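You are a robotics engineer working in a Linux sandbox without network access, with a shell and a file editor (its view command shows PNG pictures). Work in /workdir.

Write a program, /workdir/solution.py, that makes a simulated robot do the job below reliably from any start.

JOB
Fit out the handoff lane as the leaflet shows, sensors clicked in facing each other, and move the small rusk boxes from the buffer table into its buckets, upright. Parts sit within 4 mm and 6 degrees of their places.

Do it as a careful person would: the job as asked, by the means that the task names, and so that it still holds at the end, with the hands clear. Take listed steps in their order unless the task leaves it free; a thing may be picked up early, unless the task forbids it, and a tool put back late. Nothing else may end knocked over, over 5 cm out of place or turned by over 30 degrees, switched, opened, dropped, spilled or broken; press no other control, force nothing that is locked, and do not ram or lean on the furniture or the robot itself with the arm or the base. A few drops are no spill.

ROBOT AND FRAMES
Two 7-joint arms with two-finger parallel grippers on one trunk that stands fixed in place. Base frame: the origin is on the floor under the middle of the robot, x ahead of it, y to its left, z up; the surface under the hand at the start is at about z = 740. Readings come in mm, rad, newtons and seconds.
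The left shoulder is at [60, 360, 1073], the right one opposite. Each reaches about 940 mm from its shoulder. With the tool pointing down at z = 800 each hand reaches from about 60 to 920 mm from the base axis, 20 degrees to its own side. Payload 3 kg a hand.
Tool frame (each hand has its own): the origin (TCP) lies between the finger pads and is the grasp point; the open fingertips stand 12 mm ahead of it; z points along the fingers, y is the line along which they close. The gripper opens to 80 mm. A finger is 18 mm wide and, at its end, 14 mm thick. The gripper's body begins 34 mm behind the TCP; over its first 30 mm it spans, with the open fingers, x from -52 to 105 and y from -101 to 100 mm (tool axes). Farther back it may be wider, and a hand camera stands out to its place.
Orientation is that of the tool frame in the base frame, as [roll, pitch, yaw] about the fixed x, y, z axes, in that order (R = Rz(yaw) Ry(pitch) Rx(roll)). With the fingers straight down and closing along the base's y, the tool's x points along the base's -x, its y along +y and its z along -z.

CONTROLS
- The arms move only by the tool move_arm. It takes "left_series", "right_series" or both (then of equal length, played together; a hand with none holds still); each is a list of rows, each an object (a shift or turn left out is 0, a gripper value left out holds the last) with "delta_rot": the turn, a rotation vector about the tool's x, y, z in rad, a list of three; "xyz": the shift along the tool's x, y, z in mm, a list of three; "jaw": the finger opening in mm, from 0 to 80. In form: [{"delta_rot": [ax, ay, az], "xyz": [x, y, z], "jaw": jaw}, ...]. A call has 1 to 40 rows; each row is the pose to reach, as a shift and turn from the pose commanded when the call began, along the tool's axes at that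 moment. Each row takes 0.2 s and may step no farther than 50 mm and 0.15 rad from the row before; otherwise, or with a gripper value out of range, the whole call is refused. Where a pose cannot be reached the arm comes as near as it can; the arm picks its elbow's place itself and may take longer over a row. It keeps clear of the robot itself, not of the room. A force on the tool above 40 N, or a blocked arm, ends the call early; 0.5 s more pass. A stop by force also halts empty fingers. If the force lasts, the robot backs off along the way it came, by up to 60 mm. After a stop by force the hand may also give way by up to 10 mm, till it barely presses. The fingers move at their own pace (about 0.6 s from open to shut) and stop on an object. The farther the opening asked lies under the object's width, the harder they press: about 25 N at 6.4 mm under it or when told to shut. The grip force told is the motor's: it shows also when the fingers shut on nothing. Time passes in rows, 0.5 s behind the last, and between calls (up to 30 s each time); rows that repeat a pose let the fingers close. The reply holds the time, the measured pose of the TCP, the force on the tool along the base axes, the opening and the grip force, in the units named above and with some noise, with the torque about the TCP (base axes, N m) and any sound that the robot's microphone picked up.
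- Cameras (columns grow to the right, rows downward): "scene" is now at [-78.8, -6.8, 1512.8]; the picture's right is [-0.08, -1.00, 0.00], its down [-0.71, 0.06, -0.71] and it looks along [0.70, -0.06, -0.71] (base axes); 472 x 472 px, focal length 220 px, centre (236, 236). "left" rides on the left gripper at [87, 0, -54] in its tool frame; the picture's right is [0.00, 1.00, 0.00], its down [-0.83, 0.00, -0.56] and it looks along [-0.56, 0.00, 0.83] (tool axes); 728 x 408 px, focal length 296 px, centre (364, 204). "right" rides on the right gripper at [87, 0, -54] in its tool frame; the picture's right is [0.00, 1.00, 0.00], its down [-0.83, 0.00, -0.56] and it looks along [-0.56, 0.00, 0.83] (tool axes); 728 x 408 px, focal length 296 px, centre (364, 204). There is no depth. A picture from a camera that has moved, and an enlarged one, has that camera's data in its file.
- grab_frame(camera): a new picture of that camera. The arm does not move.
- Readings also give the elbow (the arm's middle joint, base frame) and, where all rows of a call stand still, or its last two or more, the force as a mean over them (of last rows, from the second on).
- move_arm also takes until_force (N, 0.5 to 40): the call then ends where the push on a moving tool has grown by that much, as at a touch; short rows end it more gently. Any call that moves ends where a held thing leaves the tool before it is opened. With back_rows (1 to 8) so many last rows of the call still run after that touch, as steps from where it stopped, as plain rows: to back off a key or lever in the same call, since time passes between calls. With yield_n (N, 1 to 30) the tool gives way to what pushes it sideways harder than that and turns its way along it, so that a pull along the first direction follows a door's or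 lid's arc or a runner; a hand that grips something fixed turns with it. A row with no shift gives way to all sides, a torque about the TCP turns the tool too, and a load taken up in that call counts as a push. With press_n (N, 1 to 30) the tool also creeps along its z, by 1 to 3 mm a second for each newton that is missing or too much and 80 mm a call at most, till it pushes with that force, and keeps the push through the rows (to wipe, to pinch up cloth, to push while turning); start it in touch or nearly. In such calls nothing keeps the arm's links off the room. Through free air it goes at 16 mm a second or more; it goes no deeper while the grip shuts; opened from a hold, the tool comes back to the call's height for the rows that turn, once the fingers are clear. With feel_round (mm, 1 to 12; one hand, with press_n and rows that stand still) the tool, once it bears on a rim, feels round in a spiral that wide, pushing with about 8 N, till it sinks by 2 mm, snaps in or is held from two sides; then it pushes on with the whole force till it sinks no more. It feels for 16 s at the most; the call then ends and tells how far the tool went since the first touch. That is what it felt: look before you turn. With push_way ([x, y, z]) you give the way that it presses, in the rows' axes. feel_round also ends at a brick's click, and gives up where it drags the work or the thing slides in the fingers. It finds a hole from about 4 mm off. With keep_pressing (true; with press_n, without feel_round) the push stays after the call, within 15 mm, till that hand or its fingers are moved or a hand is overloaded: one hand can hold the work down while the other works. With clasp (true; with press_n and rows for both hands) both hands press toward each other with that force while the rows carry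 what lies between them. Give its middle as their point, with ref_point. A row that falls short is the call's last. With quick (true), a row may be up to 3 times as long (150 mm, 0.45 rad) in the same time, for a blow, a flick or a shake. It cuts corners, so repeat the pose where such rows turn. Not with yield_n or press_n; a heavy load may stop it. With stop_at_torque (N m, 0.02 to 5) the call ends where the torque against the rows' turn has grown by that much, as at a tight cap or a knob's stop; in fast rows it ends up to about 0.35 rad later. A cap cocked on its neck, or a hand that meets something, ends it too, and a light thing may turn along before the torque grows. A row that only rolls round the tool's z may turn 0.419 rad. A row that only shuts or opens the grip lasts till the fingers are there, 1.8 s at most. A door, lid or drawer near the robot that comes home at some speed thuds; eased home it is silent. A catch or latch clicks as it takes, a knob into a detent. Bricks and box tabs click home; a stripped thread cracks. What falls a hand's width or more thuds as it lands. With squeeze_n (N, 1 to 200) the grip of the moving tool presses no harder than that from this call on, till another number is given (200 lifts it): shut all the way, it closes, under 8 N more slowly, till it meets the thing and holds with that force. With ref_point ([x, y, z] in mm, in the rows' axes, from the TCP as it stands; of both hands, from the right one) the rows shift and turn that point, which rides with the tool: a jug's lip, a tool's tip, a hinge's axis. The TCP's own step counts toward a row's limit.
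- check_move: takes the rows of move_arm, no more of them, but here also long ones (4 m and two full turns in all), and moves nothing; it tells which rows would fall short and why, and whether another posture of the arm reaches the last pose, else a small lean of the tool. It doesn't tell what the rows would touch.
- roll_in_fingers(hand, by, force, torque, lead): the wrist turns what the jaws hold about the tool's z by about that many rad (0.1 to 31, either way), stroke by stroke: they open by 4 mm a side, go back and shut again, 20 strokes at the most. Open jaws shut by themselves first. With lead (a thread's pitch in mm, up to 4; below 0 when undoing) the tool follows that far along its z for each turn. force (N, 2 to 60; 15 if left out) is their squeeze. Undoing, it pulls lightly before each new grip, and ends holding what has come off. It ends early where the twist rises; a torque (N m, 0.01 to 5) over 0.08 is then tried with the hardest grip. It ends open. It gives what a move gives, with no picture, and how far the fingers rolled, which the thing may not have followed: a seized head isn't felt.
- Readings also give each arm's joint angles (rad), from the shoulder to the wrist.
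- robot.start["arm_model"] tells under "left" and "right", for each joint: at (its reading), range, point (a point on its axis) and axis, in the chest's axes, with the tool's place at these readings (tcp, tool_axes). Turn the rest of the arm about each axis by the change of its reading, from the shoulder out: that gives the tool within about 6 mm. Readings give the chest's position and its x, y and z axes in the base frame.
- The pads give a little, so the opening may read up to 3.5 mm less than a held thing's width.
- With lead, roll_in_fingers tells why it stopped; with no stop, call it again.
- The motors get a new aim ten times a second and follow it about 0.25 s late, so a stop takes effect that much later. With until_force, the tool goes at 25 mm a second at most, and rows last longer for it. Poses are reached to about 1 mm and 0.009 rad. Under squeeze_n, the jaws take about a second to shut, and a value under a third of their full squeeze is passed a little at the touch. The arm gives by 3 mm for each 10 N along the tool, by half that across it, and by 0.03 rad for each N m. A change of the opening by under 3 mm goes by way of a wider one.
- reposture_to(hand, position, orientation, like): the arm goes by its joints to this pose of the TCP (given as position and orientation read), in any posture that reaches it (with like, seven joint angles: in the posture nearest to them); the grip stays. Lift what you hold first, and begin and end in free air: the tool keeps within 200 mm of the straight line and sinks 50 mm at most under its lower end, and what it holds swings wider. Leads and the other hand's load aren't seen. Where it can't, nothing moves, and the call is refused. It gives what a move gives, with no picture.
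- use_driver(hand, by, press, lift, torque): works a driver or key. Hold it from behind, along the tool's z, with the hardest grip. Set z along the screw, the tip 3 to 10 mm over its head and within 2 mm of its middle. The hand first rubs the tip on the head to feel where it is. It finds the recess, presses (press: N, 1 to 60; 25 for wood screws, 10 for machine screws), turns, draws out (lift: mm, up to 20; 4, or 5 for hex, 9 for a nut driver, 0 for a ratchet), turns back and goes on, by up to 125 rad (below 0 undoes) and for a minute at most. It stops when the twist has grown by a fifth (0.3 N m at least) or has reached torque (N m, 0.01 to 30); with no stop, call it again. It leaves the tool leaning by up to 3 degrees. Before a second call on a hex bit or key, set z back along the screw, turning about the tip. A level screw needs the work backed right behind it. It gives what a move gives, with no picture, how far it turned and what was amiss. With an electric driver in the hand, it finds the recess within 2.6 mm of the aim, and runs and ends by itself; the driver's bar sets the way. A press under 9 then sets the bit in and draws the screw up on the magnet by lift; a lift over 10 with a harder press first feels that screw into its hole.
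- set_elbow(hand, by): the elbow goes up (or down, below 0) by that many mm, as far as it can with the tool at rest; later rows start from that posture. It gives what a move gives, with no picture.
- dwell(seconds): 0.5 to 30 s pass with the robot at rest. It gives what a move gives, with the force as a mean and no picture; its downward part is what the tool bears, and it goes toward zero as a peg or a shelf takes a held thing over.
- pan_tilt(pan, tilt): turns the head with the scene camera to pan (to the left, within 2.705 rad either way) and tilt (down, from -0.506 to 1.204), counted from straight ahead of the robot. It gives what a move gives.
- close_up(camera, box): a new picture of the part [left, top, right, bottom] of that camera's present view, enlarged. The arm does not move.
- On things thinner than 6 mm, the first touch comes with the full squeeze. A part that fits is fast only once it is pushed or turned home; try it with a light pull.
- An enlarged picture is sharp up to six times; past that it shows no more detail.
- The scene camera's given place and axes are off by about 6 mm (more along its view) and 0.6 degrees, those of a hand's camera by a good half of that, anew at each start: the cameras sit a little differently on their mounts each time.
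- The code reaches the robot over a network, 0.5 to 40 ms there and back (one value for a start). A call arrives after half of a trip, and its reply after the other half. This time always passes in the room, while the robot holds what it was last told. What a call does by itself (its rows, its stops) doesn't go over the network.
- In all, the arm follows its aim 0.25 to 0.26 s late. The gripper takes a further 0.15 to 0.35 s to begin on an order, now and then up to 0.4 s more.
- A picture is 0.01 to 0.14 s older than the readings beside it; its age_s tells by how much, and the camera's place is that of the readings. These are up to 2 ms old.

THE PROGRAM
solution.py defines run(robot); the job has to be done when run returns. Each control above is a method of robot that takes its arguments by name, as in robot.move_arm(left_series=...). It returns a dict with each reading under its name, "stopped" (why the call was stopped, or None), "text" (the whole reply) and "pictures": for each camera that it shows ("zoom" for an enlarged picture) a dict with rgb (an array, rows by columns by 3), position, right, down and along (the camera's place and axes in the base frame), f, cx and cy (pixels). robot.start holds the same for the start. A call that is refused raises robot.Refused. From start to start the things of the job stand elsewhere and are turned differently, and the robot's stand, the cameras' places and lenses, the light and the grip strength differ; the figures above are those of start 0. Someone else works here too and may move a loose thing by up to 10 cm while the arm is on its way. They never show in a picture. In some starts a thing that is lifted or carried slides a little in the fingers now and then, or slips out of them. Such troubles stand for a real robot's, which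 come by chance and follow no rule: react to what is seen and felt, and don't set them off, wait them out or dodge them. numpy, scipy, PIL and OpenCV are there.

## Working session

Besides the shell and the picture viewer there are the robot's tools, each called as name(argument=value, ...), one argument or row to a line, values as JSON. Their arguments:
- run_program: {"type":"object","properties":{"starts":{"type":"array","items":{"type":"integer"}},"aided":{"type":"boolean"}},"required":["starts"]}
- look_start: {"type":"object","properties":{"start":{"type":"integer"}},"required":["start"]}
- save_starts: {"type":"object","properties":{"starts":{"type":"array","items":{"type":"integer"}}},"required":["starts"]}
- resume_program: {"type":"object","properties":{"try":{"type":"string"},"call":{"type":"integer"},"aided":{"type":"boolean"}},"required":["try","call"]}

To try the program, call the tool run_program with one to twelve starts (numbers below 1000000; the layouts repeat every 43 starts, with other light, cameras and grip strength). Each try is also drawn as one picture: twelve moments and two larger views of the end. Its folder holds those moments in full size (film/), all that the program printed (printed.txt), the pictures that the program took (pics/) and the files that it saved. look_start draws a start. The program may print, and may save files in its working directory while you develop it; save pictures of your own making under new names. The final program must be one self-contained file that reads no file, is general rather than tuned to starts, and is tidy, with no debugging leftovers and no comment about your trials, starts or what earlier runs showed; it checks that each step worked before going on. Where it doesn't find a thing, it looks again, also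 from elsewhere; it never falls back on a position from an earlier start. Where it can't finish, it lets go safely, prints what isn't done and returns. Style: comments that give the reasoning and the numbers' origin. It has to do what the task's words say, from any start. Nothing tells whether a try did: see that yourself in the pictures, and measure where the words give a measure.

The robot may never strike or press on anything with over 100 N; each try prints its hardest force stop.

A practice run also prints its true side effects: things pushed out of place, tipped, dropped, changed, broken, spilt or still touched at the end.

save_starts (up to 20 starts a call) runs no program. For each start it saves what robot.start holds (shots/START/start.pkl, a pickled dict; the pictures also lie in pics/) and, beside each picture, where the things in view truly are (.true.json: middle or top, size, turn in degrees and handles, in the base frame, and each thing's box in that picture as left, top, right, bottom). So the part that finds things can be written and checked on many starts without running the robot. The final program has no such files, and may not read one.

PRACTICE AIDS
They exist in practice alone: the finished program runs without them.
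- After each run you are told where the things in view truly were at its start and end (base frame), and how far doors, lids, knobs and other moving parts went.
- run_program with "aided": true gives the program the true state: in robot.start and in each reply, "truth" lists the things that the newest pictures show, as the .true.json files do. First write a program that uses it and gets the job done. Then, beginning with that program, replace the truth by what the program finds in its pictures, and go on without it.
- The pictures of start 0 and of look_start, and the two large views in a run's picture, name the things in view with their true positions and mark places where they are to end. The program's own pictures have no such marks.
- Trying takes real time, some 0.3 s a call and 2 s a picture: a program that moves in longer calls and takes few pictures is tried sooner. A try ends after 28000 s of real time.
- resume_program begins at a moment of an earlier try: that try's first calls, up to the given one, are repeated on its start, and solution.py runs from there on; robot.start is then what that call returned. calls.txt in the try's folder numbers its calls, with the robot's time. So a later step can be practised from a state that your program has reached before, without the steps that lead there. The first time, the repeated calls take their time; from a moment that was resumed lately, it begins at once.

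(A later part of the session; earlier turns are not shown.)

```bash
cd /workdir && ls && wc -l src/* && cat src/a_geometry.py src/b_models.py
```

```text
dev
pics
runs
shots
solution.py
src
start0
  143 src/a_geometry.py
  222 src/b_models.py
  237 src/c_vision.py
  183 src/d_arm.py
  143 src/e_cell.py
  223 src/f_survey.py
  150 src/g_plan.py
  168 src/h_handle.py
   90 src/i_job.py
 1559 total
"""Fits out the handoff lane as its leaflet shows and fills the buckets with rusk boxes.

The program finds the lane, calibrates both hand cameras on it, reads the leaflet and
maps the loose parts. Then it fills the places one by one in the leaflet's order: it plans
a grip that is free at both ends, looks at the part just before taking it, measures it
in the fingers, sets it down under a force guard and checks it in a picture.

Lengths are in mm and angles in rad. Poses are 4 x 4 matrices (or stacks of them) in the
lane frame: its origin is on the floor under the middle of the belt's studs, x points to
the machine, y to the left and z up.
"""
import itertools
from collections import Counter, namedtuple

import cv2
import numpy as np
from numpy.linalg import inv, norm
from scipy.spatial.transform import Rotation

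# --------------------------------------------------------------------------- geometry

X, Y, Z = np.eye(3)
CORNERS = np.array(list(itertools.product((-1.0, 1.0), repeat=3)))


def pose(position=(0, 0, 0), turn=(0, 0, 0)):
    """The pose with this position and rotation vector; either may be a stack."""
    position, turn = np.broadcast_arrays(np.array(position, float), np.array(turn, float))
    poses = np.zeros(position.shape[:-1] + (4, 4))
    matrices = Rotation.from_rotvec(turn.reshape(-1, 3).copy()).as_matrix()
    poses[..., :3, :3] = matrices.reshape(position.shape + (3,))
    poses[..., :3, 3] = position
    poses[..., 3, 3] = 1
    return poses


def raised(frame, by):
    return pose(np.multiply.outer(by, Z)) @ frame


def turn_of(poses):
    """The rotation vector of a pose, or those of a stack."""
    return Rotation.from_matrix(poses[..., :3, :3].copy()).as_rotvec()


def apply(frames, points):
    """Points given in a frame, or in each of a stack, as seen from outside it."""
    origins = frames[..., None, :3, 3] if frames.ndim > 2 else frames[:3, 3]
    return np.asarray(points, float) @ frames[..., :3, :3].swapaxes(-1, -2) + origins


def unit(vectors):
    return vectors / np.maximum(norm(vectors, axis=-1, keepdims=True), 1e-9)


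def dot(a, b):
    return np.sum(a * b, axis=-1)


def wrapped(angle, middle=0.0):
    return (angle - middle + np.pi) % (2 * np.pi) - np.pi + middle


def ramp(value, zero, one):
    """Rises from 0 at `zero` to 1 at `one`; these may come in either order."""
    return np.clip((value - zero) / (one - zero), 0, 1)


class Solids:
    """A set of cuboids, given by their poses and half sizes."""

    def __init__(self, poses, halves):
        self.poses = np.reshape(poses, (-1, 4, 4))
        self.halves = np.reshape(halves, (-1, 3))

    @classmethod
    def spanning(cls, *spans):
        """Cuboids along the axes, each as (x from, to, y from, to, z from, to)."""
        spans = np.array(spans, float).reshape(-1, 3, 2)
        return cls(pose(spans.mean(2)), np.ptp(spans, axis=2) / 2)

    def __add__(self, other):
        return Solids(np.vstack([self.poses, other.poses]), np.vstack([self.halves, other.halves]))

    def moved(self, frames):
        """A copy of the set at each of these poses."""
        frames = np.reshape(frames, (-1, 1, 4, 4))
        return Solids(frames @ self.poses, np.tile(self.halves, (len(frames), 1)))

    def corners(self):
        return apply(self.poses, CORNERS * self.halves[:, None])

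    def bounds(self):
        reach = dot(abs(self.poses[:, :3, :3]), self.halves[:, None])
        return self.poses[:, :3, 3] - reach, self.poses[:, :3, 3] + reach

    def ending(self, low, high):
        """Those cuboids whose tops lie between these heights."""
        tops = self.bounds()[1][:, 2]
        chosen = (tops > low) & (tops < high)
        return Solids(self.poses[chosen], self.halves[chosen])

    def gaps(self, other, far):
        """Each cuboid's distance from the other set, up to `far`; overlaps count below 0.

        It is the widest gap along the 15 separating axes, so it never overstates.
        """
        (low, high), (other_low, other_high) = self.bounds(), other.bounds()
        near = np.ones((len(low), len(other_low)), bool)
        for k in range(3):
            near &= low[:, k, None] < other_high[:, k] + far
            near &= high[:, k, None] > other_low[:, k] - far
        i, j = np.nonzero(near)
        back = self.poses[i, :3, :3].swapaxes(1, 2)
        theirs = (back @ other.poses[j, :3, :3]).swapaxes(1, 2)
        offset = back @ (other.poses[j, :3, 3] - self.poses[i, :3, 3])[..., None]
        ours = np.broadcast_to(np.eye(3), theirs.shape)
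        crossed = np.cross(ours[:, :, None], theirs[:, None]).reshape(-1, 9, 3)
        crossed[dot(crossed, crossed) < 1e-6] = X
        axes = np.concatenate([ours, theirs, unit(crossed)], axis=1)
        apart = (abs(axes @ offset) - abs(axes) @ self.halves[i, :, None]
                 - abs(axes @ theirs.swapaxes(1, 2)) @ other.halves[j, :, None])
        gaps = np.full(len(low), float(far))
        np.minimum.at(gaps, i, apart.max(axis=(1, 2)))
        return gaps

    def gaps_at(self, frames, other, far=25):
        """The whole set's distance from the other one at each of these poses."""
        gaps = self.moved(frames).gaps(other, far)
        return gaps.reshape(np.shape(frames)[:-2] + (len(self.poses),)).min(-1)

    def hide(self, eye, points, grow=0.0):
        """Which points the cuboids, grown by so much all round, hide from the eye."""
        axes = self.poses[:, :3, :3]
        start = (eye - self.poses[:, None, :3, 3]) @ axes
        rays = (points - eye) @ axes + 1e-9
        halves = self.halves[:, None] + grow
        first, second = (-halves - start) / rays, (halves - start) / rays
        enter, leave = np.minimum(first, second).max(2), np.maximum(first, second).min(2)
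        return ((enter < leave) & (enter < 1) & (leave > 0)).any(0)


NOTHING = Solids(np.zeros((0, 4, 4)), np.zeros((0, 3)))


# ------------------------------------------------------------- the cell and its parts
# The sizes were measured in calibrated hand-camera pictures. The lane, the machine, the
# sensor holder and the buffer table are built onto one bench; the leaflet stands loose.

BENCH, BELT = 740.0, 780.0            # heights; the buffer table is level with the belt
ROWS = (117.0, 39.0, -39.0, -117.0)   # x of the pairs of studs, from the machine end on
RAIL_Y, RAIL_Z = 87.0, 814.0          # the rails lie on the shoulders of four posts
SOCKET_X, SOCKET_Y, SOCKET_Z = -117.0, 122.0, 820.0
TENON = 13.0                          # by so much a sensor's foot goes into its socket
BENCH_AREA = (-445, 400, -695, 695)
BUFFER_AREA = (-162, 162, 188, 450)
LANE_AREA = (-160, 160, -100, 100)
BUCKET_FLOOR = 11.0
BOX_PITCH = 41.0                      # from box to box in a bucket

STUDS = [(x, y) for x in ROWS for y in (40, -40)]
POSTS = [(x, y) for x in (90, -90) for y in (RAIL_Y, -RAIL_Y)]
SOCKETS = [(SOCKET_X, y) for y in (SOCKET_Y, -SOCKET_Y)]


def column(x, y, half_x, half_y, bottom, top):
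    return x - half_x, x + half_x, y - half_y, y + half_y, bottom, top


MACHINE = Solids.spanning((161, 500, -153, 153, BENCH, 1016), (185, 500, -125, 125, 1016, 1150))
FIXTURES = MACHINE + Solids.spanning(
    (*BENCH_AREA, 600, BENCH), (*LANE_AREA, BENCH, BELT), (*BUFFER_AREA, BENCH, BELT),
    # the sensor holder, in three blocks with its two slots between them
    *(column(165, y, 20, half, BENCH, 757) for y, half in ((-367, 7), (-410, 24), (-453, 7))),
    *(column(*at, 3.5, 3.5, BELT, 788) for at in STUDS),
    *(column(*at, 7, 7, BELT, RAIL_Z) for at in POSTS),
    *(column(*at, 3, 3, RAIL_Z, 832) for at in POSTS),
    *(column(*at, 17, 14, BENCH, SOCKET_Z - TENON) for at in SOCKETS),
    *(column(x, y + wall, 17, 4.3, BENCH, SOCKET_Z) for x, y in SOCKETS for wall in (9.7, -9.7)))

# The hand behind the fingers, in the tool frame.
PALM = Solids.spanning(
    (-19, 19, -102, 102, -64, -34), (-32, 32, -104, 104, -110, -64),   # gripper body
    (-52, -29, -16, 16, -79, -43),                                     # its plug
    (-46, 46, -46, 46, -300, -107), (-30, 30, -90, 0, -150, -110),     # wrist
    (19, 85, -8, 8, -100, -68),                                        # camera stalk
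) + Solids.spanning((-13, 13, -13, 13, -13, 13)).moved(pose((93, 0, -65.5), Y * -0.6))
CAMERA = pose((86.7, 0, -53.7), Y * -0.5971) @ pose(turn=Z * np.pi / 2)  # as designed
PAD_HALF, PAD_TIP, PAD_HEEL = 9.0, 12.0, -5.0
OPENING = 6.0   # the least by which the fingers open wider than a part, to pass it


def fingers(jaw):
    """Both fingers at this opening: 14 mm thick at the tip, slanting out to 26 mm."""
    tiers = ((PAD_HALF, 16.5, 4, PAD_TIP), (10, 21, -8, 4), (10.5, 26, -34, -8))
    return Solids.spanning(*(
        column(0, side * (jaw + thick) / 2, half, thick / 2, back, front)
        for half, thick, back, front in tiers for side in (1, -1)))


def hand(jaw):
    return PALM + fingers(jaw)


def line(start, end, spacing=5.0):
    """Samples of a straight edge, as pairs of point and direction; corners are left out."""
    start, along = np.array(start, float), np.subtract(end, start)
    count = int(np.clip(norm(along) / spacing, 3, 30))
    points = start + along * (np.arange(count)[:, None] + 0.7) / (count + 0.4)
    return np.stack([points, np.tile(unit(along), (count, 1))], axis=1)


def ring(x, y, z, radius, count=12):
    """Samples of a level circle."""
    turns = pose(turn=np.outer(np.arange(count) * 2 * np.pi / count, Z))
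    return np.stack([turns[:, :3, 0] * radius + (x, y, z), turns[:, :3, 1]], axis=1)


def outline(span, spacing=5.0):
    """Samples of the edges of a cuboid, or of a rectangle where the span is flat."""
    corners = sorted(set(itertools.product(*np.reshape(span, (3, 2)))))
    return np.vstack([line(a, b, spacing) for a, b in itertools.combinations(corners, 2)
                      if np.count_nonzero(np.subtract(a, b)) == 1])


def surface(span, count=4):
    """A grid of points on each face of a cuboid, or on a rectangle where the span is flat."""
    span = np.reshape(span, (3, 2)).astype(float)
    inner = [np.linspace(low, high, 2 * count + 1)[1::2] for low, high in span]
    points = [point for k in range(3) if np.all(np.delete(np.ptp(span, axis=1), k) > 0)
              for point in itertools.product(*inner[:k], span[k], *inner[k + 1:])]
    return np.unique(points, axis=0)


# The lane's edges: the sockets' rims and mouths are sharp; the belt's sides and slat joints
# are only good to half a millimetre.
SOCKET_EDGES = np.vstack([outline(column(*at, *halves, SOCKET_Z, SOCKET_Z), 2)
                          for at in SOCKETS for halves in ((17, 14), (8.5, 5.4))])
LANE_EDGES = np.vstack([SOCKET_EDGES] + [line((-150, y, BELT), (150, y, BELT)) for y in (69, -69)]
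                       + [line((x, -65, BELT), (x, 65, BELT), 14) for x in range(-130, 131, 26)])

# The leaflet leans back by 30 degrees. Its frame lies on the bench under the middle of its
# last panel, FROM ABOVE, which shows the finished lane at a scale of 0.316.
SHEET = pose(turn=Y * np.radians(30))   # the print is this frame's plane x = 0
SHEET_EDGES = np.vstack(
    [outline((0, 0, -59.7, 361.3, 5, 306))]
    + [line((0, y, 14), (0, y, 275)) for y in np.linspace(-49.7, 352.3, 5)]
    + [line((0, -49.7, z), (0, 352.3, z)) for z in (14, 144.5, 275)])
STAND = Solids.spanning((0, 60, -65, 365, 0, 312)).moved(SHEET)


def on_plan(xs, ys):
    """Where the leaflet's plan shows these points of the lane, in the leaflet's frame."""
    return apply(SHEET, [(0, 0.316 * y, 71 + 0.316 * x) for x in xs for y in ys])


class Kind:
    """A kind of part. Its frame has the origin under its middle as it stands upright.

    core: the span of its main cuboid; spans: its whole shape, if that is more
    faces: (axis, span, cost) for each slab that the pads can take between them
    patches: (colour, span) of marks on it
    marks: points of which one must show when it is held, to fix its place in the hand
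    turns: the turns about z that leave it looking the same
    rounding: the radius of its core's edges
    """

    def __init__(self, name, colour, core, faces, spans=None, edges=(), patches=(), marks=None,
                 turns=(0, np.pi), rounding=0.0):
        self.name = name
        self.core = Solids.spanning(core)
        self.middle = self.core.poses[0, :3, 3]
        self.solids = Solids.spanning(*(spans or [core]))
        own = outline(core, 3 if rounding > 1 else 5)
        self.edges = np.vstack([own, *edges])
        self.radii = rounding * (np.arange(len(self.edges)) < len(own))
        self.patches = [(colour, core), *patches]
        self.paint = [(shade, surface(span)) for shade, span in self.patches]
        self.marks = np.array([(*mark, 1) for mark in marks or [self.middle]], float)
        self.twins = pose(turn=np.outer(turns, Z))
        self.grips, self.widths, self.costs = map(
            np.concatenate, zip(*(self.grips_on(*face) for face in faces)))
        # How it can rest on each of its sides, with its middle over the origin; upright first.
        sides = pose(turn=np.pi / 2 * np.array([0 * X, X, -X, Y, -Y, 2 * X])) @ pose(-self.middle)
        self.rests = [raised(side, -self.solids.moved(side).bounds()[0][:, 2].min()) for side in sides]

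    def edges_from(self, eye, among):
        """Where the chosen edges show from this point. A rounded edge shows where the line of
        sight grazes it, less the bit that is lost in shade, or else along its middle."""
        points, along, radii = self.edges[among, 0], self.edges[among, 1], self.radii[among, None]
        outward = np.sign(points - self.middle) * (1 - abs(along))
        across = unit(np.cross(along, points - eye))
        side = dot(across, outward)[:, None]
        bulge = np.where(abs(side) >= 1, 0.87 * np.sign(side) * across, unit(outward))
        return np.stack([points + radii * (bulge - outward), along], axis=1)

    def grips_on(self, axis, span, cost):
        """Tool poses that hold this slab, with its width and what speaks against each.

        They come from a grid of points on its face, closer together near the borders, and of
        directions in its plane.
        """
        span = np.reshape(span, (3, 2)).astype(float)
        middle, halves = span.mean(1), np.ptp(span, axis=1) / 2
        inward = np.array([0, 3, 6, 10, 14, 19, 40, 60, 80, 95, 110])
        ticks = [half - inward[inward < half - 2] for half in halves]
        ticks = [np.unique(np.r_[0, tick, -tick]) for tick in ticks]
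        ticks[axis] = [0]
        points = middle + np.array(list(itertools.product(*ticks)))
        level = pose(turn=np.multiply([(Z, -Z), (0 * Z, 2 * Z), (X, -X)][axis], np.pi / 2))
        leans = pose(turn=np.outer(np.radians(np.arange(0, 360, 7.5)), Y))
        tools = (pose(points)[:, None, None] @ level[:, None] @ leans).reshape(-1, 4, 4)

        pads = apply(tools, surface((-PAD_HALF, PAD_HALF, 0, 0, PAD_HEEL, PAD_TIP), 5))
        depth = np.delete(halves - abs(pads - middle), axis, axis=2).min(2)
        cover = (depth > 0).mean(1)
        in_camera = self.marks @ inv(tools @ CAMERA)[:, :3].swapaxes(1, 2)
        in_sight = (abs(in_camera[..., :2]) < in_camera[..., 2:] * (1.1, 0.6)).all(2).any(1)
        usable = (cover > 0.45) & in_sight
        usable[usable] = hand(2 * halves[axis] + OPENING).gaps_at(tools[usable], self.solids, 3) > 2
        # A pad well inside the face forgives a slide; a grip over the middle does not sag.
        lever = norm((tools[:, :3, 3] - self.middle)[:, :2], axis=1)
        costs = cost + 2 * (1 - cover) + 1.5 * ramp(depth.mean(1), 14, 0) + lever / 40
        return tools[usable], np.full(usable.sum(), 2 * halves[axis]), costs[usable]


def box_kind(colour):
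    core = (-24, 24, -20, 20, 0, 75)
    return Kind(colour + " box", colour, core, [(0, core, 0), (1, core, 0)], rounding=0.6)


def bucket_kind():
    """Its walls are 3.5 mm thick and chamfered over their top 3 mm; two holes take the studs."""
    core = (-28.5, 28.5, -65, 65, 0, 33)
    sides = [column(x, 0, 1.75, 65, BUCKET_FLOOR, 33) for x in (26.75, -26.75)]
    ends = [column(0, y, 28.5, 1.75, BUCKET_FLOOR, 33) for y in (63.25, -63.25)]
    faces = [(0, core, 0)] + [(0, side, 0) for side in sides] + [(1, end, 0) for end in ends]
    edges = [outline(column(0, 0, 25, 61.5, z, z)) for z in (30, BUCKET_FLOOR)]
    edges += [ring(0, y, BUCKET_FLOOR, 4.25) for y in (40, -40)]
    return Kind("bucket", "grey", core, faces, [core[:5] + (BUCKET_FLOOR,)] + sides + ends, edges)


def rail_kind():
    core = (-130, 130, -8, 8, 0, 20)
    holes = [(90, 0, 20), (-90, 0, 20)]
    return Kind("rail", "green", core, [(1, core, 0), (2, core, 0)],
                edges=[ring(*hole, 3.5, 20) for hole in holes], marks=holes)


def sensor_kind(name, colour, core, front, patches, edges):
    """A sensor looks along its x; `front` is its lens or plate, and it stands on a tenon."""
    tenon = (-5, 5, -8, 8, 0, TENON)
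    thickened = (core[0], front[1], *core[2:])
    return Kind(name, colour, core, [(1, core, 0), (0, thickened, 1.5)], [core, front, tenon],
                [outline(tenon[:4] + (0.5, TENON), 2), *edges], patches, turns=(0,), rounding=1.8)


BOXES = {colour: box_kind(colour) for colour in ("red", "yellow", "blue")}
BUCKET, RAIL = bucket_kind(), rail_kind()
LAMP, PLATE = (1, 9, -9, 9, 57.8, 57.8), (7.9, 7.9, -15, 15, 24, 60)
EYE = sensor_kind("eye", "black", (-10, 10, -15, 15, TENON, 57), (10, 11.5, -9, 9, 33, 52),
                  [("red", LAMP), ("red", (11.5, 11.5, -6, 6, 36, 48))],
                  [outline(LAMP, 2), ring(0, 42.4, 11.5, 9.3, 20)[..., [2, 0, 1]]])
REFLECTOR = sensor_kind("reflector", "orange", (-7, 7, -18, 18, TENON, 63), (7,) + PLATE[1:],
                        [("grey", PLATE)], [outline(PLATE, 2)])
```

```bash
cd /workdir && cat src/c_vision.py src/d_arm.py
```

```text
# ----------------------------------------------------------------------------- vision

# Hue (middle and half width, degrees) and least saturation of the printed colours, wide
# enough for the cameras' colour casts and for faces in shade.
HUES = {"red": (2, 14, 0.5), "orange": (22, 11, 0.55), "yellow": (42, 12, 0.6),
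        "green": (135, 25, 0.35), "blue": (221, 14, 0.45)}


class View:
    """A picture, its camera's pose, and the fingers that cover a part of it."""

    def __init__(self, picture, camera, cover=NOTHING):
        self.rgb = np.asarray(picture["rgb"], np.float32)
        self.focal = picture["f"]
        self.centre = np.array([picture["cx"], picture["cy"]]) - 0.5   # as a pixel's index
        self.size = np.array(self.rgb.shape[1::-1])
        self.camera, self.cover = camera, cover
        self.layers = {}

    @property
    def eye(self):
        return self.camera[:3, 3]

    def pixels(self, points, frame=None):
        """Where points fall in the picture; those behind the camera fall far outside it."""
        local = apply(inv(self.camera) if frame is None else frame, points)
        depth = local[..., 2:]
        return np.where(depth > 10, local[..., :2] / np.maximum(depth, 10) * self.focal
                        + self.centre, -1e4)

    def inside(self, pixels, margin=3):
        return ((pixels > margin) & (pixels < self.size - 1 - margin)).all(-1)

    def shows(self, points, others=NOTHING):
        """Which points are in the picture and hidden neither by the fingers nor by `others`."""
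        return (self.inside(self.pixels(points)) & ~self.cover.hide(self.eye, points, 1.0)
                & ~others.hide(self.eye, points, -0.4))

    def tones(self, blur):
        """The picture blurred by about so many pixels, and lifted so that the grain in dark
        places does not pass for contrast."""
        blur = 0.6 * 1.5 ** round(np.log(max(blur / 0.6, 1)) / np.log(1.5))
        if blur not in self.layers:
            self.layers[blur] = cv2.GaussianBlur(self.rgb, (0, 0), blur) + 25
        return self.layers[blur]

    def colour(self, name):
        """How much each pixel has this colour, from 0 to 1."""
        if name not in self.layers:
            smooth = cv2.GaussianBlur(self.rgb, (0, 0), 0.8) + 2
            hue, saturation, value = cv2.split(cv2.cvtColor(smooth, cv2.COLOR_RGB2HSV))
            if name in HUES:
                middle, width, least = HUES[name]
                off = abs((hue - middle + 180) % 360 - 180)
                share = ramp(off, width + 3, width - 3) * ramp(saturation, least - 0.1, least)
            elif name == "belt":   # bluer than the steel that fills most of the picture
                blueness = np.log(smooth[..., 2] / smooth[..., 0])
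                share = (ramp(blueness - np.median(blueness), 0.08, 0.2)
                         * ramp(saturation, 0.55, 0.45))
            elif name == "black":
                share = ramp(value, 75, 50)
            else:
                share = ramp(saturation, 0.45, 0.3) * ramp(value, 35, 55)
            self.layers[name] = share.astype(np.float32)
        return self.layers[name]

    def clear(self):
        """1 where the picture shows the room, 0 where it shows the fingers."""
        if "clear" not in self.layers:
            mask = np.ones(self.rgb.shape[:2], np.float32)
            for corners in self.pixels(self.cover.corners()):
                cv2.fillConvexPoly(mask, cv2.convexHull(corners.astype(np.int32)), 0)
            self.layers["clear"] = cv2.erode(mask, np.ones((9, 9)), borderValue=0)
        return self.layers["clear"]


def sample(layer, pixels, how=cv2.INTER_LINEAR):
    """A layer's values at a 2-D array of pixels."""
    return cv2.remap(layer, pixels.astype(np.float32), None, how, borderMode=cv2.BORDER_REPLICATE)


def rectangles(views, area, height, size, colour, cell=2.0, count=12):
    """Likely places of a level rectangle at this height, best first, as (score, pose).

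    Every view is laid onto that plane, where only edges that really lie in it coincide.
    Edges are kept as vectors of twice their angle, so that texture averages to nothing.
    """
    margin = max(size) / 2 + 4 * cell
    xs, ys = (np.arange(low - margin, high + margin, cell / 2) for low, high in (area[:2], area[2:]))
    plane = np.dstack([*np.meshgrid(xs, ys), np.full((len(ys), len(xs)), height)])
    total = np.zeros(plane.shape[:2] + (4,), np.float32)
    for view in views:
        pixels = view.pixels(plane)
        tones = np.log(sample(view.tones(0.6), pixels) + 1)
        gx, gy = (cv2.Sobel(tones, -1, *order, scale=1 / 8) for order in ((1, 0), (0, 1)))
        along, skew, power = (cv2.GaussianBlur(layer.mean(2), (0, 0), 1.2) for layer in
                              (gx * gx - gy * gy, 2 * gx * gy, gx * gx + gy * gy))
        power += 0.015 ** 2   # the slope of the grain; clearly steeper edges all count alike
        layers = np.dstack([along / power, skew / power, sample(view.colour(colour), pixels),
                            np.ones_like(power)])
        total += layers * sample(view.clear(), pixels)[..., None]
    maps = (total[..., :3] / np.maximum(total[..., 3:], 1))[::2, ::2]

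    long, short = (max(2, round(side / cell)) for side in size)
    half = int(norm(maps.shape[:2]) / 2)
    middle = (np.array(maps.shape[1::-1]) - 1) / 2
    found = []
    for angle in np.linspace(0, np.pi, int(np.clip(1.5 * max(long, short), 24, 90)), False):
        turn = pose(turn=Z * angle)[:2, :2]
        warp = np.c_[turn, middle - turn @ (half, half)]
        turned = cv2.warpAffine(maps, warp, (2 * half, 2 * half),
                                flags=cv2.INTER_LINEAR | cv2.WARP_INVERSE_MAP)
        across = turned[..., 0] * float(np.cos(2 * angle)) + turned[..., 1] * float(np.sin(2 * angle))
        ends, flanks = cv2.blur(across, (1, short | 1)), cv2.blur(-across, (long | 1, 1))
        sides = [np.roll(layer, way * round(side / cell / 2), axis)
                 for layer, side, axis in ((ends, size[0], 1), (flanks, size[1], 0)) for way in (1, -1)]
        filled = cv2.blur(turned[..., 2], (long | 1, short | 1))
        score = (sum(sides) + np.minimum.reduce(sides)) / 5 * np.minimum(filled / 0.6, 1)
        for row, col in np.argwhere((score > 0.2) & (score == cv2.dilate(score, np.ones((7, 7))))):
            x, y = warp @ (col, row, 1) * cell + (xs[0], ys[0])
            if area[0] < x < area[1] and area[2] < y < area[3]:
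                found.append((float(score[row, col]), x, y, angle))
    best = []
    for score, x, y, angle in sorted(found, reverse=True):
        if len(best) < count and all(norm(at[:2, 3] - (x, y)) > min(size) / 2 for _, at in best):
            best.append((score, pose((x, y, height), Z * angle)))
    return best


def crossings(view, pixels, normals, reach, keep=5):
    """The strongest edges that cross each normal within `reach` pixels of its point: their
    offsets along it and their weights, from 0 to 1."""
    step = max(0.5, reach / 30)
    offsets = step * np.arange(-int(reach / step) - 5, int(reach / step) + 6)
    lines = pixels[:, None] + offsets[:, None] * normals[:, None]
    sideways = normals[:, None, ::-1] * (1, -1) * max(1.2, step)
    profile = sum(sample(view.tones(step), lines + k * sideways, cv2.INTER_CUBIC) for k in (-1, 0, 1))
    slope = norm(profile[:, 2:] - profile[:, :-2], axis=2)
    before, here, after = slope[:, :-2], slope[:, 1:-1], slope[:, 2:]
    contrast = norm((profile[:, 3:-1] - profile[:, 1:-3]) / profile[:, 2:-2], axis=2)
    weights = contrast ** 2 / (contrast ** 2 + 0.05 ** 2) * ((here >= before) & (here > after))
    summits = offsets[2:-2] + step * (before - after) / np.minimum(2 * (before - 2 * here + after), -1e-6)
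    best = np.argsort(-weights, axis=1)[:, :keep]
    return np.take_along_axis(summits, best, 1), np.take_along_axis(weights, best, 1)


def align(views, edges, frames, guess, spread):
    """Finds the unknowns that lay a model's edges onto those in the pictures.

    edges: for each view, the samples that it shows
    frames(unknowns): for each view, the model's pose in the camera's frame
    spread: how far each unknown may be from the guess (one standard deviation)
    Returns the unknowns and, for each sample, how well it is borne out (0 to 1).

    Each sample has several candidate edges, so the search is by sampling (cross-entropy),
    which is not caught by print or by the second edge of a thin wall; least squares on the
    edges that it settled on gives the last tenths of a millimetre.
    """
    def project(unknowns, shift=0.0):
        return [view.pixels(samples[:, 0] + shift * samples[:, 1], frame)
                for view, samples, frame in zip(views, edges, frames(unknowns))]

    def agreement(offsets, tolerance):
        misses = ((offsets[..., None] - marks) / tolerance[:, None]).astype(np.float32)
        return weights / (1 + misses * misses)

    pixels = project(guess)
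    normals = [unit(ahead - at)[:, ::-1] * (1, -1) for at, ahead in zip(pixels, project(guess, 0.1))]
    slopes = np.stack([dot(np.vstack(project(guess + nudge / 100)) - np.vstack(pixels), np.vstack(normals))
                       for nudge in np.diag(spread)], axis=1) * 100
    # An edge is found to half a pixel, and the models are true to a quarter of a millimetre.
    finest = np.concatenate([np.maximum(0.5, 0.25 * view.focal / apply(frame, samples[:, 0])[:, 2])
                             for view, samples, frame in zip(views, edges, frames(guess))])
    reaches = np.split(2.5 * norm(slopes, axis=1) + 3 * finest, np.cumsum([len(e) for e in edges]))
    marks, weights = map(np.vstack, zip(*(
        crossings(view, at, normal, np.percentile(reach, 80))
        for view, at, normal, reach in zip(views, pixels, normals, reaches))))

    random = np.random.default_rng(0)
    mean, scatter = np.zeros(len(spread)), np.eye(len(spread))
    some = random.permutation(len(slopes))[:400]
    for _ in range(12):
        wobble = np.sqrt(dot(slopes @ scatter, slopes))
        if np.all(wobble < finest):
            break
        tries = random.multivariate_normal(mean, scatter, 400)
        misses = (((tries @ slopes[some].T)[..., None] - marks[some])
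                  / np.hypot(finest, wobble / 3)[some, None]).astype(np.float32)
        scores = (weights[some] / (1 + misses * misses)).max(2).mean(1) - 0.002 * dot(tries, tries)
        best = tries[np.argsort(-scores)[:20]]
        mean, scatter = best.mean(0), 0.25 * scatter + np.cov(best.T)
    for widen in (2, 2, 1.5, 1.5, 1, 1, 1):
        fits = agreement(slopes @ mean, finest * widen)
        chosen = np.take_along_axis(marks, fits.argmax(1)[:, None], 1)[:, 0]
        # Neighbouring samples share their errors, so some ten of them count as one.
        trust = slopes.T * fits.max(1) ** 2 / finest ** 2 / 10
        mean = np.linalg.solve(trust @ slopes + np.eye(len(mean)), trust @ chosen)
    return guess + mean * spread, agreement(slopes @ mean, finest * 1.5).max(1)


def fit(kind, guess, views, spread, others, pivot=None, scale=1.0):
    """A part's pose in these views, and the evidence for it, from 0 to 1.

    `spread` holds the three shifts and three turns by which the guess may be off, along
    and about the axes of `pivot` (if left out: the lane's axes at the part's middle).
    `scale` tells how far the part is squeezed along each of its axes.
    """
    pivot = pose(apply(guess, kind.middle)) if pivot is None else pivot

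    def placed(change):
        return pivot @ pose(change[:3], change[3:]) @ inv(pivot) @ guess

    def shown(view, points):
        at = placed(change)
        return view.shows(apply(at, points), others + kind.solids.moved(at))

    change = np.zeros(6)
    for narrowing in (1, 0.25):
        sights = [(view, kind.edges_from(apply(inv(placed(change)), view.eye), shown(view, kind.edges[:, 0])))
                  for view in views]
        sights = [(view, edges * scale) for view, edges in sights if len(edges) > len(kind.edges) / 12]
        if not sights:
            return guess, 0.0
        views, edges = zip(*sights)
        change, agreement = align(
            views, edges, lambda change: [inv(view.camera) @ placed(change) for view in views],
            change, narrowing * np.array(spread, float))
    paint = 1.0
    for colour, points in kind.paint:
        shares = np.concatenate([
            sample(view.colour(colour), view.pixels(apply(placed(change), points))[None])[0][
                shown(view, points)] for view in views])
        if len(shares):
            paint = min(paint, shares.mean() / 0.6)   # print and marks cover up to 40 %
    return placed(change), agreement.mean() * paint


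# ------------------------------------------------------------------------------- arms

DOWN = pose(turn=Y * np.pi)   # fingers down, closing along y, the camera on the near side
# Link lengths, from robot.start["arm_model"]: shoulder to elbow, elbow to wrist, the wrist's
# offset from the tool's axis and its distance behind the TCP; and the angle by which the
# forearm's axis points below the line from elbow to wrist.
UPPER_ARM, FOREARM, WRIST_OFFSET, WRIST_BACK, FOREARM_KINK = 326.6, 392.8, 88.0, 207.0, 0.212
ROW_SHIFT, ROW_TURN = 45.0, 0.135   # a tenth under what one row may step
LINK = Solids(pose(), (55, 55, 55))   # holds a piece of the forearm
AIM_SHIFT, AIM_TURN = 1.0, np.radians(0.5)   # the arm takes its aim in such steps, along the base axes


def aimed(position, heading=0.0, pitch=0.0):
    """A tool pose with this heading; a pitch above 0 swings the fingers back from it."""
    return pose(position, np.multiply.outer(heading, Z)) @ DOWN @ pose(
        turn=np.multiply.outer(pitch, Y))


def lean_of(tools):
    """The angle between the fingers and straight down."""
    return np.arccos(np.clip(-tools[..., 2, 2], -1, 1))


class Arm:
    """One arm with its hand camera. `readings` is the latest reply, shared by both arms."""

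    def __init__(self, robot, side, readings):
        self.robot, self.side, self.readings = robot, side, readings
        model = robot.start["arm_model"][side]
        self.shoulder = np.add(robot.start["chest position"], model["point"][0])
        low, high = model["range"][6]
        self.mid_roll = (low + high) / 2 * (1 if side == "left" else -1)   # mirrored joints
        self.max_roll = (high - low) / 2
        # The idle hand waits high up beside its shoulder, and the other arm keeps out of there.
        self.waiting = aimed(self.shoulder + (370, 130 * np.sign(self.shoulder[1]), -10))
        self.others_room = Solids(pose(self.waiting[:3, 3] * (1, -1, 1) + 150 * Z), (130, 150, 200))
        self.lane = pose()      # the lane's frame in this arm's readings
        self.mount = CAMERA     # the camera in the tool frame
        self.load = None        # the part that it holds
        self.held_at = 0.0      # the opening at which it gripped that part

    @property
    def tool(self):
        turn = Rotation.from_euler("xyz", self.readings[self.side + "_orientation"])
        return inv(self.lane) @ pose(self.readings[self.side + "_position"], turn.as_rotvec())

    @property
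    def jaw(self):
        return self.readings[self.side + "_grip_width"]

    @property
    def force(self):
        return np.array(self.readings[self.side + "_contact_force"]) @ self.lane[:3, :3]

    def body(self, jaw=0.0):
        """The hand, at least so wide open, and its load, in the tool frame."""
        load = self.load.kind.solids.moved(self.load.in_hand) if self.load else NOTHING
        return hand(max(jaw, self.jaw)) + load

    def posture(self, tools):
        """Spare reach, wrist bend, wrist roll and points on the forearm (in the base frame) at
        these poses, with the elbow upright.

        The wrist lies off the tool's axis on the forearm's side, and the forearm's direction
        follows from the wrist's place; a few rounds settle the two.
        """
        tools = self.lane @ tools
        along = tools[..., :3, 2]
        flange = tools[..., :3, 3] - WRIST_BACK * along - self.shoulder
        outward = forearm = unit(flange * (1, 1, 0))
        for _ in range(5):
            offset = unit(forearm - dot(forearm, along)[..., None] * along)
            wrist = flange - WRIST_OFFSET * offset
            span = norm(wrist, axis=-1)
            cosine = (span ** 2 + FOREARM ** 2 - UPPER_ARM ** 2) / (2 * span * FOREARM)
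            dip = np.arccos(np.clip(cosine, -1, 1)) + FOREARM_KINK - np.arcsin(wrist[..., 2] / span)
            forearm = unit(wrist * (1, 1, 0)) * np.cos(dip)[..., None] - Z * np.sin(dip)[..., None]
        bend = np.arccos(dot(forearm, along)) * (dot(offset, outward) > 0.2)
        ahead = -tools[..., :3, 0]
        roll = np.arctan2(dot(np.cross(ahead, offset), along), dot(offset, ahead))
        spare = np.minimum(UPPER_ARM + FOREARM - span, span - 230)   # 230: the elbow's stop
        links = self.shoulder + wrist - np.multiply.outer((0, 100, 200), forearm)
        return spare, bend, wrapped(roll, self.mid_roll), links

    def strain(self, tools, ease=1.0):
        """A cost for each pose: infinite near the end of reach, a straight wrist or the
        wrist's stops, and growing toward them; infinite too where the forearm would come near
        the machine or the other hand. A smaller `ease` narrows those margins."""
        spare, bend, roll, links = self.posture(tools)
        room = LINK.gaps_at(pose(links), MACHINE.moved(self.lane) + self.others_room).min(0)
        slack = self.max_roll - abs(roll - self.mid_roll)
        cost = ramp(spare, 30, 0) + ramp(bend, 0.7, 0.3) + ramp(slack, 0.6, 0.2) + abs(roll) / 20
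        margin = np.minimum.reduce([spare / 6, bend / 0.35, slack / 0.25, room / 15])
        return np.where(margin > ease, cost, np.inf)

    def coordinates(self, tool):
        """Position, heading and lean, with the heading counted the way the wrist can turn."""
        turn = tool @ inv(DOWN)
        heading = np.arctan2(turn[1, 0] - turn[0, 1], turn[0, 0] + turn[1, 1])
        lean = turn_of(pose(turn=-Z * heading) @ turn)
        outward = tool[:3, 3] - apply(inv(self.lane), self.shoulder)
        expected = np.arctan2(outward[1], outward[0]) + self.posture(tool)[2]
        return np.r_[tool[:3, 3], wrapped(heading, expected), lean[:2]]

    def path(self, start, end, step=ROW_SHIFT):
        """Rows from one pose to another, with a soft start and stop.

        Heading and lean change apart, so a part that is upright at both ends stays so.
        """
        start, end = self.coordinates(start), self.coordinates(end)
        way = end - start
        count = int(np.ceil(max(norm(way[:3]) / step, (abs(way[3]) + norm(way[4:])) / ROW_TURN)))
        steps = np.r_[0.3, 0.7, np.ones(count - 2), 0.7, 0.3] if count > 1 else np.ones(2)
        rows = start + np.outer(np.cumsum(steps) / steps.sum(), way)
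        leans = np.c_[rows[:, 4:], np.zeros(len(rows))]
        return pose(rows[:, :3], np.outer(rows[:, 3], Z)) @ pose(turn=leans) @ DOWN

    def play(self, tools, jaw=None, **options):
        """Moves through these poses; tells whether that went through without a stop.

        The rows count from the measured pose, so each call takes out the last one's error.
        """
        for first in range(0, len(tools), 40):
            steps = inv(self.tool) @ np.array(tools[first:first + 40])
            rows = [{"xyz": step[:3, 3].tolist(), "delta_rot": turn_of(step).tolist()}
                    for step in steps]
            if jaw is not None:
                rows[0]["jaw"] = float(np.clip(jaw, 0, 80))
            self.readings.update(self.robot.move_arm(**{self.side + "_series": rows}, **options))
            if self.readings["stopped"]:
                return False
        return True

    def move(self, tool, jaw=None, settle=0):
        """Moves to a pose, and rests there for `settle` rows: the wrist creeps for a moment."""
        return self.play([*self.path(self.tool, tool), *[tool] * settle], jaw)

    def grip(self, jaw):
        """Opens or shuts the fingers on the spot; such a row lasts till they are there."""
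        return self.play([self.tool], jaw)

    def lower(self, by, step, force):
        """Goes straight down (up if below 0) in rows of `step`, until a push of `force` at most."""
        heights = np.linspace(0, -by, int(np.ceil(abs(by) / step)) + 1)[1:]
        return self.play(raised(self.tool, heights), until_force=force)

    def press(self, force, **options):
        """Presses straight down with this force."""
        tool = self.tool
        self.play([tool] * 6, press_n=force, push_way=(-tool[2, :3]).tolist(), **options)

    def trim(self, tool, point):
        """Corrects the pose by whole steps of the aim, so that this point of the tool frame
        comes as near as it can to where `tool` puts it. Finer corrections only dither."""
        def whole(error, step):
            return np.fix(error / step + 0.4 * np.sign(error)) * step

        for _ in range(3):
            now, wanted = self.lane @ self.tool, self.lane @ tool
            turn = whole(turn_of(wanted @ inv(now)), AIM_TURN)
            turned = pose(now[:3, 3], turn) @ pose(-now[:3, 3]) @ now
            shift = whole(apply(wanted, point) - apply(turned, point), AIM_SHIFT)
            if not turn.any() and not shift[:2].any():
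                break
            self.play([inv(self.lane) @ pose(shift) @ turned] * 3)

    def view(self, points=None):
        """A picture from the hand camera, enlarged about these points if any are given."""
        tool = self.tool
        camera = tool @ self.mount
        if points is None:
            picture = self.robot.grab_frame(camera=self.side)["pictures"][self.side]
        else:
            lens = View(self.robot.start["pictures"][self.side], camera)
            pixels = np.clip(lens.pixels(points), 0, lens.size)
            # A sixth of the picture is the most that stays sharp; the rest is margin.
            half = lens.size / 2 * np.clip(((np.ptp(pixels, axis=0) + 30) / lens.size).max(), 0.2, 1)
            middle = np.clip((pixels.min(0) + pixels.max(0)) / 2, half, lens.size - half)
            box = np.round(np.r_[middle - half, middle + half]).astype(int).tolist()
            picture = self.robot.close_up(camera=self.side, box=box)["pictures"]["zoom"]
        return View(picture, camera, fingers(self.jaw).moved(tool))
```

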